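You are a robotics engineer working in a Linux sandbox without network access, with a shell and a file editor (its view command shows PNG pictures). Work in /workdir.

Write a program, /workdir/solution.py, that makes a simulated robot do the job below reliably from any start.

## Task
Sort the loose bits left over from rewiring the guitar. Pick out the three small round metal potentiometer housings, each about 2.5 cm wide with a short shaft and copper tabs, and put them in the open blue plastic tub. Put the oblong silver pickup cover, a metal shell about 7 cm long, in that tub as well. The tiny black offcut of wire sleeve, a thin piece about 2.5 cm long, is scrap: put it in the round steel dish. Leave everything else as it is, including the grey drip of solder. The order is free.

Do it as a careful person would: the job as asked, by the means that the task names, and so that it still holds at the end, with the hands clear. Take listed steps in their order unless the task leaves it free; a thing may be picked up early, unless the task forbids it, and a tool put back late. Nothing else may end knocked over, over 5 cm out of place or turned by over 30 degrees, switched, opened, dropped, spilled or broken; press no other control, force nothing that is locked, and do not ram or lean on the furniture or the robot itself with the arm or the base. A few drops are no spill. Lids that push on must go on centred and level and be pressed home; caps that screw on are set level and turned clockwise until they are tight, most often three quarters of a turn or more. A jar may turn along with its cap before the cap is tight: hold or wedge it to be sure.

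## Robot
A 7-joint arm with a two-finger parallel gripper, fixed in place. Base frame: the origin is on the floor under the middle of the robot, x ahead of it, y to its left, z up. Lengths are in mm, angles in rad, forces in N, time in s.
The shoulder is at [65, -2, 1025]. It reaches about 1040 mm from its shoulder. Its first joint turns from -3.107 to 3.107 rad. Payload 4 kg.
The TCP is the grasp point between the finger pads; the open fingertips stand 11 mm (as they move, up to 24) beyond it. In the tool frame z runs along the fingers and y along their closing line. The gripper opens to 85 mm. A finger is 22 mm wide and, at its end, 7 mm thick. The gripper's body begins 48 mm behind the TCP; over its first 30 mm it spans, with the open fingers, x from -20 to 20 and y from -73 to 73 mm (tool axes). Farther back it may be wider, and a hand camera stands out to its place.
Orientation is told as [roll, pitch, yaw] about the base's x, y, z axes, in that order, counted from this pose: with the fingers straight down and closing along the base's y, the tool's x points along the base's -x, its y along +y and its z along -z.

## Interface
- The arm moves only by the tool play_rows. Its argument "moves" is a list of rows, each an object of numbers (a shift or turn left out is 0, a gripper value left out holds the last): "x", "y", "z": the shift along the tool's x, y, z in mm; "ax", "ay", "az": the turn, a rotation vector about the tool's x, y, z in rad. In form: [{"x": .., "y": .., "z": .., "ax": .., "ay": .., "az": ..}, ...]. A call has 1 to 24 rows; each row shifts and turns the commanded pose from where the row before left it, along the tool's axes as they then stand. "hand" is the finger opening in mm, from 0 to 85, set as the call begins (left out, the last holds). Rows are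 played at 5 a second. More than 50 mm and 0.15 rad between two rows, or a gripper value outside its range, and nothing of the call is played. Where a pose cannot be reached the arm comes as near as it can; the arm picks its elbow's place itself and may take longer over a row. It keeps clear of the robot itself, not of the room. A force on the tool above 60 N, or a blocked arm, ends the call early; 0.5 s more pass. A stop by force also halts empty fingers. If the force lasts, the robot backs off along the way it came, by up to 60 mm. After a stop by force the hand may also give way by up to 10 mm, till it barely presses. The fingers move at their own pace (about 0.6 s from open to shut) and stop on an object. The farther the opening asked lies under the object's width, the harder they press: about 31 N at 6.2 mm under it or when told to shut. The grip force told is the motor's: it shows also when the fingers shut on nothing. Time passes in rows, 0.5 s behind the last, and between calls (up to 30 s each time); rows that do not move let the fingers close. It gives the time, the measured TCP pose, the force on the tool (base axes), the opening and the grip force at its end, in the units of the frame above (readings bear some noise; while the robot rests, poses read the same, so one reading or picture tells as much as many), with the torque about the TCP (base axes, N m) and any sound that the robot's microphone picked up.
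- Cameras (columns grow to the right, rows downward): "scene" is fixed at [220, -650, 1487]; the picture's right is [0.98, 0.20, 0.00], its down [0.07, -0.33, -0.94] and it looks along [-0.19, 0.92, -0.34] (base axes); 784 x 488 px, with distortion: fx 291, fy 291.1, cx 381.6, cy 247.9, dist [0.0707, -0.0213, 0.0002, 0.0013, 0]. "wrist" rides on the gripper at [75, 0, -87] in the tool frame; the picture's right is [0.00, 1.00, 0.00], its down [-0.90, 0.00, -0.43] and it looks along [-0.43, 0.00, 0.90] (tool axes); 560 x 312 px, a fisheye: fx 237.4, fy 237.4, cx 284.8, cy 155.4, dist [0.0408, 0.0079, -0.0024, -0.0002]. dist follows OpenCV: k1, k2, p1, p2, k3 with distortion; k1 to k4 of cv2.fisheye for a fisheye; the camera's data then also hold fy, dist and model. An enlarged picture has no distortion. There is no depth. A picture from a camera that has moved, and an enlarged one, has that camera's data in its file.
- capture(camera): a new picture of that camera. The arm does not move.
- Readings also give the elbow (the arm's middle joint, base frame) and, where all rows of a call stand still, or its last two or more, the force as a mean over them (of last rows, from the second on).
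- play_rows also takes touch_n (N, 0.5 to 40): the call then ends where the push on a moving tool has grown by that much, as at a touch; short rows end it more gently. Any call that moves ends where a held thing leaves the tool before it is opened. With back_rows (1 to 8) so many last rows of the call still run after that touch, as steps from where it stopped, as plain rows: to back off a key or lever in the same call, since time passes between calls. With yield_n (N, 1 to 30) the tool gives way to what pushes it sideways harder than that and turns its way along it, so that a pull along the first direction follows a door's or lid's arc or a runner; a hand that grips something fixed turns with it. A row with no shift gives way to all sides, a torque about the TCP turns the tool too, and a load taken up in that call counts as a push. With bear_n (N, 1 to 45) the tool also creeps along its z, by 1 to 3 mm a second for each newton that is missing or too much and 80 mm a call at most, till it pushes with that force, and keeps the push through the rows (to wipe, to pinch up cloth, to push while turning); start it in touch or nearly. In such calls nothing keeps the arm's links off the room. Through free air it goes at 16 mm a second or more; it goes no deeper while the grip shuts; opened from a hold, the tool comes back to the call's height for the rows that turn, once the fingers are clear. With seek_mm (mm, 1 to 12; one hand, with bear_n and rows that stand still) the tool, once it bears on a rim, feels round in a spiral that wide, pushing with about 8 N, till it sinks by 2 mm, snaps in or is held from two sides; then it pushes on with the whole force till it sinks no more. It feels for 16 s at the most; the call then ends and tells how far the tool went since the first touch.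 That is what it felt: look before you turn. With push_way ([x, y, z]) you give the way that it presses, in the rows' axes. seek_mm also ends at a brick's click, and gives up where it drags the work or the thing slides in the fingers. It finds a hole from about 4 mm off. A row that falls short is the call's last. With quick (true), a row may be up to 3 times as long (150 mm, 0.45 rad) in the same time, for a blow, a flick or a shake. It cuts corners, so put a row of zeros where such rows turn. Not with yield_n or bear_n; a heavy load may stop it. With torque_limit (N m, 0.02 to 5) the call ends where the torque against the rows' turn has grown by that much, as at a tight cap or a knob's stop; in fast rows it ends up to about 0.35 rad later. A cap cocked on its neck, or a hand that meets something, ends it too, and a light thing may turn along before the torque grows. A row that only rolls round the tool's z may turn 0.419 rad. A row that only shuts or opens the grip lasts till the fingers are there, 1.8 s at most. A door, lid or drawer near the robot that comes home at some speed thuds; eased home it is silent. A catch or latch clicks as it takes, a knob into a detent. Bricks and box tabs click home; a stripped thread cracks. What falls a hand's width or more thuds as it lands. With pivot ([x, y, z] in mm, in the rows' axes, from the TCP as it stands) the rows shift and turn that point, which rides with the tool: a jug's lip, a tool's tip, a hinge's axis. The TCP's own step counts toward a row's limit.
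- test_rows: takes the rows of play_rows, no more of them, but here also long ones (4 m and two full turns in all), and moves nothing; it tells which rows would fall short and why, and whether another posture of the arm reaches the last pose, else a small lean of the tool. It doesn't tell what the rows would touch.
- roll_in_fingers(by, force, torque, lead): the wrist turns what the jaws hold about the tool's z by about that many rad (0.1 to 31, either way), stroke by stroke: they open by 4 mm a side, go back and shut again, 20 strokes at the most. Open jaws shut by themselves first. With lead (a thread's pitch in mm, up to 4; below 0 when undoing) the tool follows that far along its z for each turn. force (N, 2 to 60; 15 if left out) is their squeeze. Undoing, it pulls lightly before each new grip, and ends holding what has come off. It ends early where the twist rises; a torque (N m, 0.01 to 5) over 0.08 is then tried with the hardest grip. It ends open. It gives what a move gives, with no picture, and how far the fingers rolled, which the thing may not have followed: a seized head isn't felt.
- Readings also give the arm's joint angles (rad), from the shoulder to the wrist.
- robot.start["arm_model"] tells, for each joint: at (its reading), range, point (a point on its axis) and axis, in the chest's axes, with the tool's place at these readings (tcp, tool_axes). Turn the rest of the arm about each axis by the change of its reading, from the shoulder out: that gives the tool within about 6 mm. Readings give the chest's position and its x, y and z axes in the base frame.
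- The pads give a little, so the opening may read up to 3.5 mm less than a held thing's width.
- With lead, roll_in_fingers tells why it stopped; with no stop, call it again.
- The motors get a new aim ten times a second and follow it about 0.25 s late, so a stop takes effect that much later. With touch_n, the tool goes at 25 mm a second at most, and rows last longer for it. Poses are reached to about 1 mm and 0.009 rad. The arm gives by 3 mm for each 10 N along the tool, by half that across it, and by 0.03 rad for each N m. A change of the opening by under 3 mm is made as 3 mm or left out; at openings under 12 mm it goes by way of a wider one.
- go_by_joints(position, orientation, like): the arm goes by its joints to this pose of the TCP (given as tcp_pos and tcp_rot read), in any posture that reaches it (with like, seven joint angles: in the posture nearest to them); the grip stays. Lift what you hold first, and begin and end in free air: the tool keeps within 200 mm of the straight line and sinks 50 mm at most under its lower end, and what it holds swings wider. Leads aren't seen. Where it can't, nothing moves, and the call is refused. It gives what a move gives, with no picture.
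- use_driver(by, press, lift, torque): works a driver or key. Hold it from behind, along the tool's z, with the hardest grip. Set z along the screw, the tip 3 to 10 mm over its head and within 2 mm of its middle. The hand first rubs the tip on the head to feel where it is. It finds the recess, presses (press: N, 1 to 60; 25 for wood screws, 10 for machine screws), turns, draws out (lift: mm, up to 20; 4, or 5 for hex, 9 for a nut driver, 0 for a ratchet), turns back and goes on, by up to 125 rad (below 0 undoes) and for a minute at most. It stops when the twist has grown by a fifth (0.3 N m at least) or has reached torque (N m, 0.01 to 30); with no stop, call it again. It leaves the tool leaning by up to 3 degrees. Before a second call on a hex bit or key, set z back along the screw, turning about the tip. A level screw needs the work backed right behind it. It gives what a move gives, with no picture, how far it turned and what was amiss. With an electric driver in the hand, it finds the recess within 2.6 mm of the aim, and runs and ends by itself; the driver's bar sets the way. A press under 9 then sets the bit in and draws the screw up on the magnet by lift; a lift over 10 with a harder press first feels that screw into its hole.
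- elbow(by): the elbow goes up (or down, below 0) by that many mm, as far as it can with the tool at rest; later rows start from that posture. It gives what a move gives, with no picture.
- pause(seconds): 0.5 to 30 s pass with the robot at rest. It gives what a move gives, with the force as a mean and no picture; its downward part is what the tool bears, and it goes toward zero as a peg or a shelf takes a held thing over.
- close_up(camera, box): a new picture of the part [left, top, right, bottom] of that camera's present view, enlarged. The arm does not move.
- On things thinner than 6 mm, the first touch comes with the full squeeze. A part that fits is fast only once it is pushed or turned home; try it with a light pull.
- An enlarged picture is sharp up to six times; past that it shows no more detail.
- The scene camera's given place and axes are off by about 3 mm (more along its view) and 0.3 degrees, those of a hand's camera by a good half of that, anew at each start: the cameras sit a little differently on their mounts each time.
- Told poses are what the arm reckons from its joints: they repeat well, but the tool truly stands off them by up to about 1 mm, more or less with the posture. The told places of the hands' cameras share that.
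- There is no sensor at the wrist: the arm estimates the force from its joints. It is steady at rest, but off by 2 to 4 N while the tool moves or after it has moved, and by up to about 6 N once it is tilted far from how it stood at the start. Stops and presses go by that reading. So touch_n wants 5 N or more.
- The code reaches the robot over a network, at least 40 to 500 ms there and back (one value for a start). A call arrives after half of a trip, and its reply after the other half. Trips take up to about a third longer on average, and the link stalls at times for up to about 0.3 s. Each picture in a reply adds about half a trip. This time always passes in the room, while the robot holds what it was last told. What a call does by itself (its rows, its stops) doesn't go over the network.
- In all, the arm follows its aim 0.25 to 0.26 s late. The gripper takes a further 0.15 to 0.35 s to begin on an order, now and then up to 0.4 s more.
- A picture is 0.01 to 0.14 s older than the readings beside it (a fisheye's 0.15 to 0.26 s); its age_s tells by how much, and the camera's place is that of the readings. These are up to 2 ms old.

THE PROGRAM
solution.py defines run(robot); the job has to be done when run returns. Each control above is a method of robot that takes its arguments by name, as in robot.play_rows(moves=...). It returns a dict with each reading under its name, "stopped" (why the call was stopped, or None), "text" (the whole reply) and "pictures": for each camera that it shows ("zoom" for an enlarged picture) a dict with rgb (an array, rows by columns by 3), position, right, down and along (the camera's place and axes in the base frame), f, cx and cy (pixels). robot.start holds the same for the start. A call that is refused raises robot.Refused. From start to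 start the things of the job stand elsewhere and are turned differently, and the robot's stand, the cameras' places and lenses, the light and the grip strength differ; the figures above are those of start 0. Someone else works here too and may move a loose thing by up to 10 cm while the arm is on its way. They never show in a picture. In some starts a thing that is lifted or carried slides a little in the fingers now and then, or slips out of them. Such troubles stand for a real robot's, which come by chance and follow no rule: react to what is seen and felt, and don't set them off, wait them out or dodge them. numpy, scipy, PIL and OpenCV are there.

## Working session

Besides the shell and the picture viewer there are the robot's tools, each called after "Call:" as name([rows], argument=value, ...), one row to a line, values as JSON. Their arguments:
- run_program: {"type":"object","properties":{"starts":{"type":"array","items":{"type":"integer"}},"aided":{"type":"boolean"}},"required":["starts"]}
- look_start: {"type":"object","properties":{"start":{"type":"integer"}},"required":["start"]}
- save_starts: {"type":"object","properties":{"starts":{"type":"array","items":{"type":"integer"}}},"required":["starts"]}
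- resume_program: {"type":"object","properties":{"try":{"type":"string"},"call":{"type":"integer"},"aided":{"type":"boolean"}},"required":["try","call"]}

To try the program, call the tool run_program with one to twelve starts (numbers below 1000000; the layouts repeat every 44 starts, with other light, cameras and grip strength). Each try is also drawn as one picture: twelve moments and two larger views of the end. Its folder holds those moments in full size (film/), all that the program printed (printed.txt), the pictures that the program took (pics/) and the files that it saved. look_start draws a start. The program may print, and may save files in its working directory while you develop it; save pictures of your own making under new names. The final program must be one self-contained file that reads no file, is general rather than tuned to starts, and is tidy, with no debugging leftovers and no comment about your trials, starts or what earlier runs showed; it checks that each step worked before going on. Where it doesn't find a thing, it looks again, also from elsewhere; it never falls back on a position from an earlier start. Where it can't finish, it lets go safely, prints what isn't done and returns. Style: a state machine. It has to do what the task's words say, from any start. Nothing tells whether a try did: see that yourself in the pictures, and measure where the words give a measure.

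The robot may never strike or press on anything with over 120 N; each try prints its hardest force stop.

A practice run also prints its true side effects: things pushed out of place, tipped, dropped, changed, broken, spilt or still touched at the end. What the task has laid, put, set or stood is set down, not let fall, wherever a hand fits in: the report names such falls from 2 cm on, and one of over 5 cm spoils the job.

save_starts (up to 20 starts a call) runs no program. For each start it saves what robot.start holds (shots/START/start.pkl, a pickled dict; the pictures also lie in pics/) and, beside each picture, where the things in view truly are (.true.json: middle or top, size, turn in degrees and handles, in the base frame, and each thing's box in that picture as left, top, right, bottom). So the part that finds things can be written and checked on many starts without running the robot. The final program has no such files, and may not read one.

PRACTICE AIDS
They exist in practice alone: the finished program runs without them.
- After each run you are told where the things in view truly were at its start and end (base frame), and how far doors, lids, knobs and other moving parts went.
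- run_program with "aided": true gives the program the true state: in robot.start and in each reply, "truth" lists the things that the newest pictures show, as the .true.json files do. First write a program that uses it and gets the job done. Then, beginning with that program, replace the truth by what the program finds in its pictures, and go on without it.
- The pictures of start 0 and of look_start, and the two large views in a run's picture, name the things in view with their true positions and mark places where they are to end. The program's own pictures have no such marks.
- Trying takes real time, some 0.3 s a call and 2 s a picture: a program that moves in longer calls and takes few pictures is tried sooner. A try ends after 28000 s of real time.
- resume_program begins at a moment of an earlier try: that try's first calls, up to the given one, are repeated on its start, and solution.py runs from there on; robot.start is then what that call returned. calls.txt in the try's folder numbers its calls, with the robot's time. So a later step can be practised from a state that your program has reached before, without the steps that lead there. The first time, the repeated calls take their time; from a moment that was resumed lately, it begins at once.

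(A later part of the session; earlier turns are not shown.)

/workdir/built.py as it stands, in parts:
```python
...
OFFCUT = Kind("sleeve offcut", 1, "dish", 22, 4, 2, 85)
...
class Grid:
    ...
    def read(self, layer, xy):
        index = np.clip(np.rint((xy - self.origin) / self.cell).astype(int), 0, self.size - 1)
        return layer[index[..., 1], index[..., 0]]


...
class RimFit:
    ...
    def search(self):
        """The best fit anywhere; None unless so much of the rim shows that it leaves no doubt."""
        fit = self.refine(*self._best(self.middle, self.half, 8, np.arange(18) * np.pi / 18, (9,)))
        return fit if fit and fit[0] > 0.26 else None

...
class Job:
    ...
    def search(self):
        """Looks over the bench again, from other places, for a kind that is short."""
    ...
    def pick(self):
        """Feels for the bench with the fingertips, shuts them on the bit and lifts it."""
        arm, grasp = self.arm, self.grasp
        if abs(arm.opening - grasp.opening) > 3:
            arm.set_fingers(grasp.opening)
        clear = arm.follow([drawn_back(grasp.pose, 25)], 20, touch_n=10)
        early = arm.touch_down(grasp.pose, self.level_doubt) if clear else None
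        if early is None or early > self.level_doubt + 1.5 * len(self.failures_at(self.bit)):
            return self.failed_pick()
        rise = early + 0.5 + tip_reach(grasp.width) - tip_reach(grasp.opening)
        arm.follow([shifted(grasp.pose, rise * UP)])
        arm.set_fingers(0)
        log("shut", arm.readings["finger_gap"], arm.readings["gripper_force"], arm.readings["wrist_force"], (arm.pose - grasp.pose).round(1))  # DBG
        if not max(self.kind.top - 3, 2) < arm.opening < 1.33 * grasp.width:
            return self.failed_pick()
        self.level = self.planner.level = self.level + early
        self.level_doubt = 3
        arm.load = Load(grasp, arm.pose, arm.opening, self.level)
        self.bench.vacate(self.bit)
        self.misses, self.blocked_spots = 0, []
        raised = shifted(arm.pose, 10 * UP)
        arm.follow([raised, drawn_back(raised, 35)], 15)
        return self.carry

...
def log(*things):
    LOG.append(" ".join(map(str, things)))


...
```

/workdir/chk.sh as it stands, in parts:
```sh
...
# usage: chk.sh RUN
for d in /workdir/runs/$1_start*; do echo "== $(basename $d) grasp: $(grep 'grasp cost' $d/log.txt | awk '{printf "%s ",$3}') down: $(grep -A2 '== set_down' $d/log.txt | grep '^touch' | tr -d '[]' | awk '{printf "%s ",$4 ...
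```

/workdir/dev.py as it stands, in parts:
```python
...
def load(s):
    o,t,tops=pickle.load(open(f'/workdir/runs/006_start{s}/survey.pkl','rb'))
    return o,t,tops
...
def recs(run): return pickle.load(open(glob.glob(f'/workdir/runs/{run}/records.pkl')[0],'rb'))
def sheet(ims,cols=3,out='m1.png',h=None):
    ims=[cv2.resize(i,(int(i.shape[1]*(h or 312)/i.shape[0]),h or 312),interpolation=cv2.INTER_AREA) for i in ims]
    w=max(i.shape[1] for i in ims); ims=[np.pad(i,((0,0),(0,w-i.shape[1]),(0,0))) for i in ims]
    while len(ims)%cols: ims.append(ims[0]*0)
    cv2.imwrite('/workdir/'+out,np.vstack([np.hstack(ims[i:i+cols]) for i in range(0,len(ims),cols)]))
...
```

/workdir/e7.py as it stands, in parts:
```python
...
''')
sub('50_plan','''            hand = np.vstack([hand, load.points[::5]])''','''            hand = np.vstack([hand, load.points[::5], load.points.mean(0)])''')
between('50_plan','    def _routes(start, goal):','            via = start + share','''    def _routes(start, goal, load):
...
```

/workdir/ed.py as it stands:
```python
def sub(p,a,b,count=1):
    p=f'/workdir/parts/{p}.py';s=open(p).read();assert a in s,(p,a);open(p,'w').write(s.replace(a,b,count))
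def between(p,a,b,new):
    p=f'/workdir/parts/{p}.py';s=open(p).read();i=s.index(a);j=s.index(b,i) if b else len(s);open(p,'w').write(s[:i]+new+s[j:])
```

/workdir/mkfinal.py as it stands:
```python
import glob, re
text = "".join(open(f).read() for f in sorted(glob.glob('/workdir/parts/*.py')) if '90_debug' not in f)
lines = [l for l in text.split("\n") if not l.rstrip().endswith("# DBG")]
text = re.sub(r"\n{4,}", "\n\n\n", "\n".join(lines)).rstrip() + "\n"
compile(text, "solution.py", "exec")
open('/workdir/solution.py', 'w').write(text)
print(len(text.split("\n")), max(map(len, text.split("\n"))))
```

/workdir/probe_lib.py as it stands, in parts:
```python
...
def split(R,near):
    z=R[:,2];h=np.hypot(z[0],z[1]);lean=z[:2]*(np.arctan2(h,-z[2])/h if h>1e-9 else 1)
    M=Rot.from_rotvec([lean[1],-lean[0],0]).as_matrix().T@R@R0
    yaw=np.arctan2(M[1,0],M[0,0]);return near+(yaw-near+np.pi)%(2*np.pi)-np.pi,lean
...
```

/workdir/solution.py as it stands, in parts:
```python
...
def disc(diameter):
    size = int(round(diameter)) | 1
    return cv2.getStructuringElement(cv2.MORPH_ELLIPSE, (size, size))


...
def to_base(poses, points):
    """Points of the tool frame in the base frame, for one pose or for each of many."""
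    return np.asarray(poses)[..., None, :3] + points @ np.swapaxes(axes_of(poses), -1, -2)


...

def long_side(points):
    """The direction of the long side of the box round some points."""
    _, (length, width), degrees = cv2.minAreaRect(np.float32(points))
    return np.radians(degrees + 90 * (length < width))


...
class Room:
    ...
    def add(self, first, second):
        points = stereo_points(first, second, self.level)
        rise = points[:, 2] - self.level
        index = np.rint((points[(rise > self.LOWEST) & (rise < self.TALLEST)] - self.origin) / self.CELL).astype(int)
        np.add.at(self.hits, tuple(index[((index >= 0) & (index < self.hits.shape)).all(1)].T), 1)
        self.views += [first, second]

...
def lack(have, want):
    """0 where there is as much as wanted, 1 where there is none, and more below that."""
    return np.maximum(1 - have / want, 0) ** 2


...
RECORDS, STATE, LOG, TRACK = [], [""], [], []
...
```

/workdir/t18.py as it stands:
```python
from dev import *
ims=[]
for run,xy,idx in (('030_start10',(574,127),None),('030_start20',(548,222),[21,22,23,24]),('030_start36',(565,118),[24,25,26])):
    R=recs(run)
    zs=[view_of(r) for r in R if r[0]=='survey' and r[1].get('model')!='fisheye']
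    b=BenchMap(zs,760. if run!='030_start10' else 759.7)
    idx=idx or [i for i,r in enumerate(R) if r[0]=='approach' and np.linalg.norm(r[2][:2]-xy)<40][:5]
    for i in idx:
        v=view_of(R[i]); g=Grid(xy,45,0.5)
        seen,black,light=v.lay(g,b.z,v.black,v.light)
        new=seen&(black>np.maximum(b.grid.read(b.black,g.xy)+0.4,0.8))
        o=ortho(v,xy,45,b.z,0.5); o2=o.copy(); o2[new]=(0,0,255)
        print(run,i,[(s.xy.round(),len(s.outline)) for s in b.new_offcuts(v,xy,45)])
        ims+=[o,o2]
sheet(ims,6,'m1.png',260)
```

```bash
cd /workdir && for s in 3 36; do echo "=== $s"; grep -E '^DROP|^touch|^shut|^grasp|FAILED|^contents|SLIP' runs/033_start$s/log.txt | cut -c1-72 | paste -sd' ' | sed 's/grasp cost/\n/g; s/DROP/\nDROP/g' | cut -c1-330; done; python3 -c "
from dev import *
ims=[]
for s,st in ((3,('approach','take_stock','set_down')),(36,('approach',))):
    r=recs(f'033_start{s}')
    idx=[i for i,x in enumerate(r) if x[0] in st][-4:]
    for i in idx:
        im=r[i][1]['rgb'][...,::-1].copy();cv2.putText(im,f's{s} {i} {r[i][0]}',(5,25),0,0.9,(0,255,255),2);ims.append(im[:,max((im.shape[1]-im.shape[0])//2,0):][:,:im.shape[0]])
sheet(ims,4,'m1.png',330)
"
```

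```text
=== 3

 2.4 352 grasp [654.5 328.3] [654.7  324.8  790.55  -1.53  -0.02   0.5 ] 0.5 17 touch [-0.31 -0.03 -4.15 -0.01  0.    0.  ] [-1.4, -2.1, -0.1] stopped i shut 4.5 18.5 [-0.2, -1.1, -2.1] [-0.1  0.1 -4.2  0.   0.  -0. ] 
DROP [532. 251.] SLIP [532.1 247.4 834.4  -1.5  -0.    0.5] 
 70.9 1320 grasp [550.4 251.8] [555.66 242.96 785.99  -1.03  -0.32   0.54] 0.625 12 touch [ 0.69 -0.09  0.21  0.   -0.   -0.  ] [-4.4, -2.4, 0.1] stopped in shut 4.5 18.7 [-3.2, -3.3, -1.1] [-0.2  0.7  0.2 -0.   0.   0. ] 
DROP [555. 168.] SLIP [560.3 159.6 834.8  -1.   -0.3   0.5] 
 94.6 1320 grasp [561.3 169.3] [567.66 171.1  783.15  -2.86   0.     0.  ] 0.0 35 FAILED LOOK 
 102.6 1320 grasp [561.7 167.2] [568.04 168.96 783.15  -2.86   0.     0.  ] 0.0 35 FAILED LOOK twice 
 115.2 1320 grasp [561.8 168.7] [568.37 170.92 784.34   0.32  -0.12  -0.04] 0.125 35 touch [-0.17  0.29  4.16  0.01  0.   -0.  ] [-1.0, -2.5, -0.1] stopped i shut 8.8 21.5 [-1.5, -1.7, 7.6] [ 0.5  0.8 11.1 -0.   0.   0. ] touch [ 0.11  0.81  4.38 -0.    0.    0.  ] [-1.5, -2.6, 0.0] stopped in contents [] [0, 0, 0] 
 99.7 1320 grasp [531.5  89.1] [531.78  89.5  790.5   -2.16   0.14   0.21] 0.25 12 touch [-0.01  0.17  5.   -0.   -0.    0.  ] [-1.7, -1.7, -0.9] stopped i FAILED PICK contents [] [0, 0, 0] contents [] [0, 0, 0]
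=== 36

 0.3 110 grasp [664.6 157.5] [664.28 157.13 783.44  -2.3    0.08   0.09] 0.125 17 touch [-0.58 -0.58 -0.34 -0.    0.   -0.  ] [0.3, -0.9, 1.0] stopped in  shut 4.3 26.0 [0.4, -0.3, 0.4] [ 0.2  0.1 -0.1 -0.  -0.  -0. ] SLIP [662.2 154.7 828.9  -2.3   0.1   0.1] 
 0.3 110 grasp [665.3 156.4] [664.98 156.05 783.1   -2.32   0.08   0.09] 0.125 17 touch [-0.33 -0.06 -0.2  -0.   -0.   -0.  ] [-0.2, -0.6, -1.0] stopped i shut 4.7 25.8 [0.2, -0.5, 0.2] [-0.1 -0.1  0.1 -0.  -0.   0. ] 
DROP [520. 113.] SLIP [520.5 112.  831.9  -2.3   0.1   0.1] 
 128.0 1320 grasp [521.8 111.2] [522.3  112.05 783.91  -2.09  -0.19  -0.33] -0.375 2 touch [ 0.82  0.4   6.49 -0.   -0.01  0.  ] [-0.7, 0.2, 0.3] stopped in  FAILED PICK 
 137.0 1320 grasp [522.  111.1] [528.74 118.62 784.12  -2.3   -0.25  -0.28] -0.375 1 FAILED LOOK twice 
 133.4 1320 grasp [521.8 110.6] [532.55 115.86 781.59  -2.69   0.     0.  ] 0.0 20.8 FAILED LOOK twice contents [] [0, 0, 0] contents [] [0, 0, 0]
```

View /workdir/m1.png

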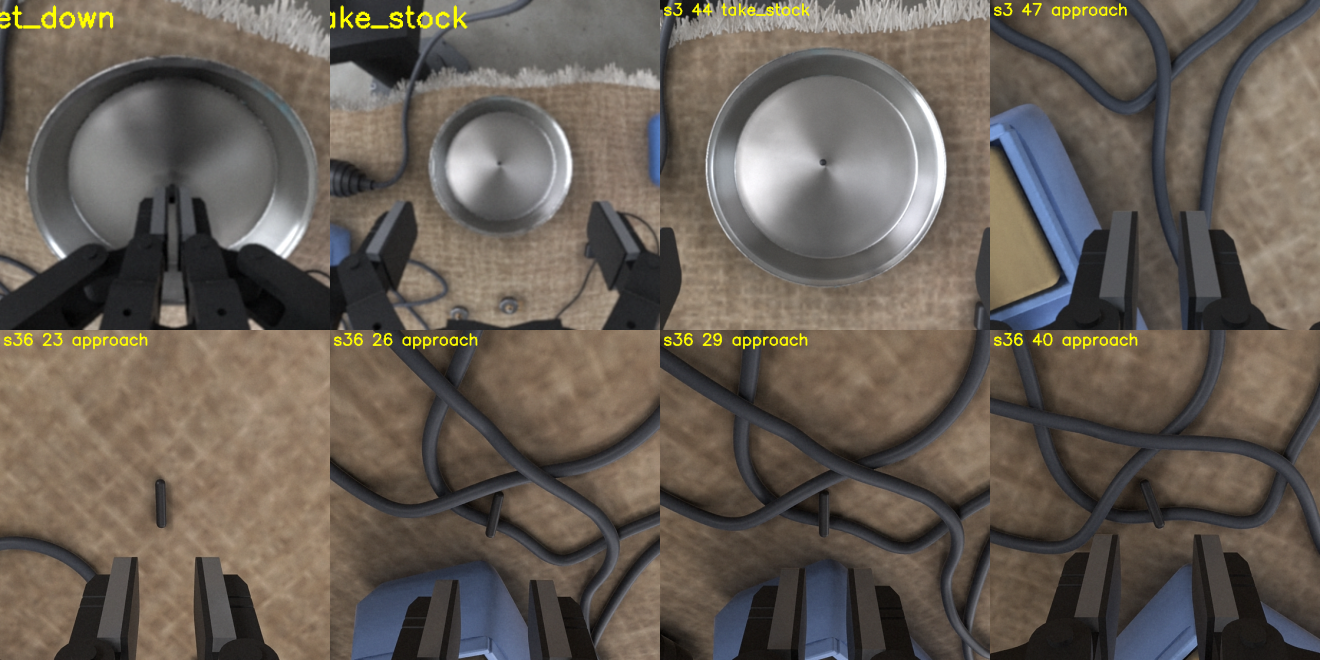

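```bash
cd /workdir && python3 - <<'E'
from ed import *
sub('60_job','''        if not max(self.kind.top - 3, 2) < arm.opening < 1.33 * grasp.width:
''','''        on_cord = self.kind is OFFCUT and 1.33 * OFFCUT.width < arm.opening < 0.75 * OFFCUT.length
        if on_cord or not max(self.kind.top - 3, 2) < arm.opening < 1.33 * grasp.width:
''')
import glob,re,numpy as np
out={}
for f in sorted(glob.glob('runs/0*/log.txt')):
    if not 13<=int(f[5:8])<=31 or int(f[5:8])==30: continue
    L=open(f).read().split('\n'); op=None
    for i,l in enumerate(L):
        if l.startswith('spot'): op=float(l.split()[-1])
        if l.startswith('== set_down'):
            for m in L[i+1:i+6]:
                if m.startswith('touch'):
                    v=[float(x) for x in re.search(r'\[(.*?)\]',m)[1].split()]
                    out.setdefault('off' if op<8 else 'pot' if op<26.5 else 'cov',[]).append((v[2],f[5:-8])); break
for k,v in out.items():
    v.sort(); print(k,len(v),np.percentile([a for a,_ in v],[5,50,90]),v[-8:])
E
```

```text
cov 52 [-2.404 -0.245  3.415] [(2.87, '014_start10'), (3.28, '017_start641436'), (3.43, '017_start302072'), (4.05, '031_start1001'), (4.13, '017_start190757'), (4.22, '014_start22'), (6.69, '027_start1001'), (22.28, '015_start32')]
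pot 169 [-2.624 -0.55   2.552] [(10.34, '017_start240118'), (10.49, '014_start14'), (13.67, '016_start70'), (31.82, '015_start28'), (35.83, '015_start30'), (36.57, '015_start32'), (39.83, '016_start31'), (40.6, '016_start33')]
off 52 [-0.9445 -0.065   1.151 ] [(0.95, '014_start27'), (0.98, '031_start190757'), (1.17, '014_start22'), (1.18, '027_start830401'), (1.37, '016_start33'), (7.17, '016_start33'), (24.65, '015_start32'), (27.18, '015_start31')]
```

```bash
cd /workdir && python3 mkfinal.py && python3 - <<'E'
import ast,re,collections
s=open('solution.py').read(); t=ast.parse(s)
words=collections.Counter(re.findall(r'[A-Za-z_]\w*',s))
names=set()
for n in ast.walk(t):
    if isinstance(n,(ast.FunctionDef,ast.ClassDef)): names.add(n.name)
    elif isinstance(n,ast.Name) and isinstance(n.ctx,ast.Store): names.add(n.id)
    elif isinstance(n,ast.Attribute) and isinstance(n.ctx,ast.Store): names.add(n.attr)
    elif isinstance(n,ast.alias): names.add(n.asname or n.name)
    elif isinstance(n,ast.arg): names.add(n.arg)
print('used once:',[n for n in names if words[n]<2])
print([l for l in s.split('\n') if re.search(r'\blog\(|record\(|DBG|pickle|open\(|truth|TRACK|STATE',l) and 'np.log' not in l])
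print([ (i,l) for i,l in enumerate(s.split('\n')) if len(l)>120])
E
sed -n '/^class BenchMap/,/^def height_error/p' solution.py; sed -n '/    def paths/,/^# ---/p' solution.py; sed -n '/    def sightings/,/    def loose_bits/p' solution.py
```

```text
1398 118
used once: []
[]
[]
class BenchMap:
    """The bench as it was first seen: how black each spot was, and how far it is from any thing."""

    def __init__(self, views, level):
        self.z = level + OFFCUT.top
        self.grid = Grid(np.mean([view.aim(level) for view in views], 0), 480, 1)
        seen, black, odd = map(np.array, zip(*(view.lay(self.grid, self.z, view.black, view.odd) for view in views)))
        self.black = cv2.dilate(np.where(seen.any(0), np.where(seen, black, -9).max(0), 9), disc(5))
        self.room = ndimage.distance_transform_edt((seen & (ndimage.maximum_filter(odd, (1, 7, 7)) < 1)).any(0))

    def vacate(self, bit):
        """Notes that a bit has been taken from its place."""
        place = np.linalg.norm(self.grid.xy - bit.xy, axis=-1) < bit.kind.length / 2 + 15
        self.room = ndimage.distance_transform_edt((self.room > 0) | place)

    def new_offcuts(self, view, middle, half):
        """Black streaks of which a part is new: that tells an offcut from a cord that it has come to lie against."""
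        grid = Grid(middle, half, 0.5)
        seen, black, light = view.lay(grid, self.z, view.black, view.light)
        near_unseen = cv2.dilate(np.uint8(~seen), disc(3), borderType=cv2.BORDER_CONSTANT, borderValue=1) > 0
        new = seen & (black > np.maximum(self.grid.read(self.black, grid.xy) + 0.4, 0.8))
        new = cv2.morphologyEx(np.uint8(new), cv2.MORPH_CLOSE, disc(3))
        new = cv2.morphologyEx(new, cv2.MORPH_OPEN, disc(5))
        corner, size = np.array([OFFCUT.length, OFFCUT.width, 0]) / 2, OFFCUT.area / grid.cell ** 2
        found = []
        for cells in blobs(new, 0.25 * size, 2 * size):
            points = grid.xy[cells]
            angle = long_side(points)
            length, width = np.ptp(points @ level_axes(angle).T, axis=0)
            if (not 1.6 * width < length < 1.2 * OFFCUT.length or width > 1.7 * OFFCUT.width
                    or np.median(light[cells]) > -0.3 or near_unseen[cells].any()):
                continue
            whole = points.mean(0) + box_points(-corner, corner, 1)[:, :2] @ level_axes(angle)
            rest = (OFFCUT.length - length) / 2 * heading(angle)
            whole = max(whole + rest, whole - rest, key=lambda body: grid.read(black, body).mean())
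            if np.mean(grid.read(black, whole) > 0.5) > 0.8:
                found.append(Sighting(OFFCUT, whole.mean(0), angle, ODD, view, whole))
        return found


def height_error(sightings, level):
    def paths(self, goal, opening):
        """Lists of waypoints from here to a pose, the best first. A load is carried low, over bare cloth."""
        start, load = self.arm.pose, self.arm.load
        hand = hand_points(opening, 25)
        if load:
            hand = np.vstack([hand, load.points[::5], load.points.mean(0)])
        options = []
        for waypoints in self._routes(start, goal, load):
            poses = interpolate([start, *waypoints], 30, 0.25)[1:]
            if not len(poses):
                return [waypoints]
            cost = self.strain(poses).max() + np.linalg.norm(np.diff(poses[:, :3], axis=0), axis=1).sum() / 150
            if cost >= BARRED:
                continue
            points = to_base(poses, hand)
            crowding = self.crowding(points) + 40 * lack(points[..., 2].min(-1) - self.level, 30)
            cost += crowding.max() + crowding.sum() / 5
            if load:
                cost += max(poses[:, 2].max() - max(start[2], goal[2]), 0) / 10
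                cost += lack(self.bench.grid.read(self.bench.room, points[:, -1, :2]), 45).sum()
                cost += sum(20 * lack(vessel.beyond_rim(poses[:, :2]).min(), 50)
                            for vessel in self.vessels.values() if vessel.name != load.kind.home)
            options.append((cost, waypoints))
        return cheapest_first(options)

    @staticmethod
    def _routes(start, goal, load):
        yield [goal]
        top = max(start[2], goal[2])
        detours = list(product((top, top + 60, top + 160), (-140, -70, 0, 70), (-80, 0, 80)))
        if load:
            detours += product([top], range(-105, 106, 35), range(-120, 121, 48))
        for (z, dx, dy), share in product(detours, (0, 0.5, 1)):
            via = start + share * (goal - start)
            via[:3] = *((start[:2] + goal[:2]) / 2 + (dx, dy)), z
            yield [via, goal]
            if start[2] < z - 5:
                yield [shifted(start, min(z - start[2], 60) * UP), via, goal]


# ---------------------------------------------------------------- the job
    def sightings(self, view, kind, middle, half):
        """The bits of a kind that a view shows outside the vessels; odd shapes only where one may have tumbled."""
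        found = find_bits(view, kind, self.level, middle, half)
        if kind is OFFCUT:
            found = distinct([bit for bit in found if bit.misfit < ODD] + self.bench.new_offcuts(view, middle, half))
        return [bit for bit in found if all(vessel.beyond_rim(bit.xy) > -10 for vessel in self.vessels.values())
                and (bit.misfit < ODD or self.upset_near(bit))]

    def loose_bits(self, views, kind, middle=None):
```

```bash
cd /workdir && python3 - <<'E'
from ed import *
line='''near_unseen = cv2.dilate(np.uint8(~seen), disc(3), borderType=cv2.BORDER_CONSTANT, borderValue=1) > 0'''
sub('30_find',line,'near_unseen = fringed(~seen)',2)
sub('30_find','''def long_side(points):''','''def fringed(mask):
    """A mask with the cells next to it and those along the border."""
    return cv2.dilate(np.uint8(mask), disc(3), borderType=cv2.BORDER_CONSTANT, borderValue=1) > 0


def long_side(points):''')
sub('50_plan','''load.points[::5], load.points.mean(0)])''','''load.points[::5]])''')
sub('50_plan','''                cost += lack(self.bench.grid.read(self.bench.room, points[:, -1, :2]), 45).sum()
''','''                below = to_base(poses, load.points).mean(1)[:, :2]
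                cost += lack(self.bench.grid.read(self.bench.room, below), 45).sum()
''')
E
python3 -c "import dev" && python3 t18.py | head -3 && python3 mkfinal.py && cp solution.py v034.py; ls runs | sed 's/.*_start//' | sort -un | tr '\n' ' '; python3 -c "
print([(n,n%44) for n in (210151, 380438, 93984, 478577, 434564, 869639, 845178, 4960, 859389, 487278, 95276, 613207)])"
```

```text
030_start10 23 [(array([576., 121.]), 115)]
030_start10 32 [(array([575., 119.]), 115)]
030_start10 47 [(array([573., 124.]), 115)]
1404 118
0 1 2 3 4 5 6 7 8 9 10 11 12 13 14 15 16 17 18 19 20 21 22 23 24 25 26 27 28 30 31 32 33 34 35 36 37 38 39 40 42 43 44 45 46 47 70 1001 1027 2659 7757 31155 168532 190757 239211 239388 240118 248280 261982 279388 286845 295336 302072 310730 321231 353167 417188 430859 520833 552611 598269 612397 641436 699385 704897 777545 804253 830401 [(210151, 7), (380438, 14), (93984, 0), (478577, 33), (434564, 20), (869639, 23), (845178, 26), (4960, 32), (859389, 25), (487278, 22), (95276, 16), (613207, 23)]
```

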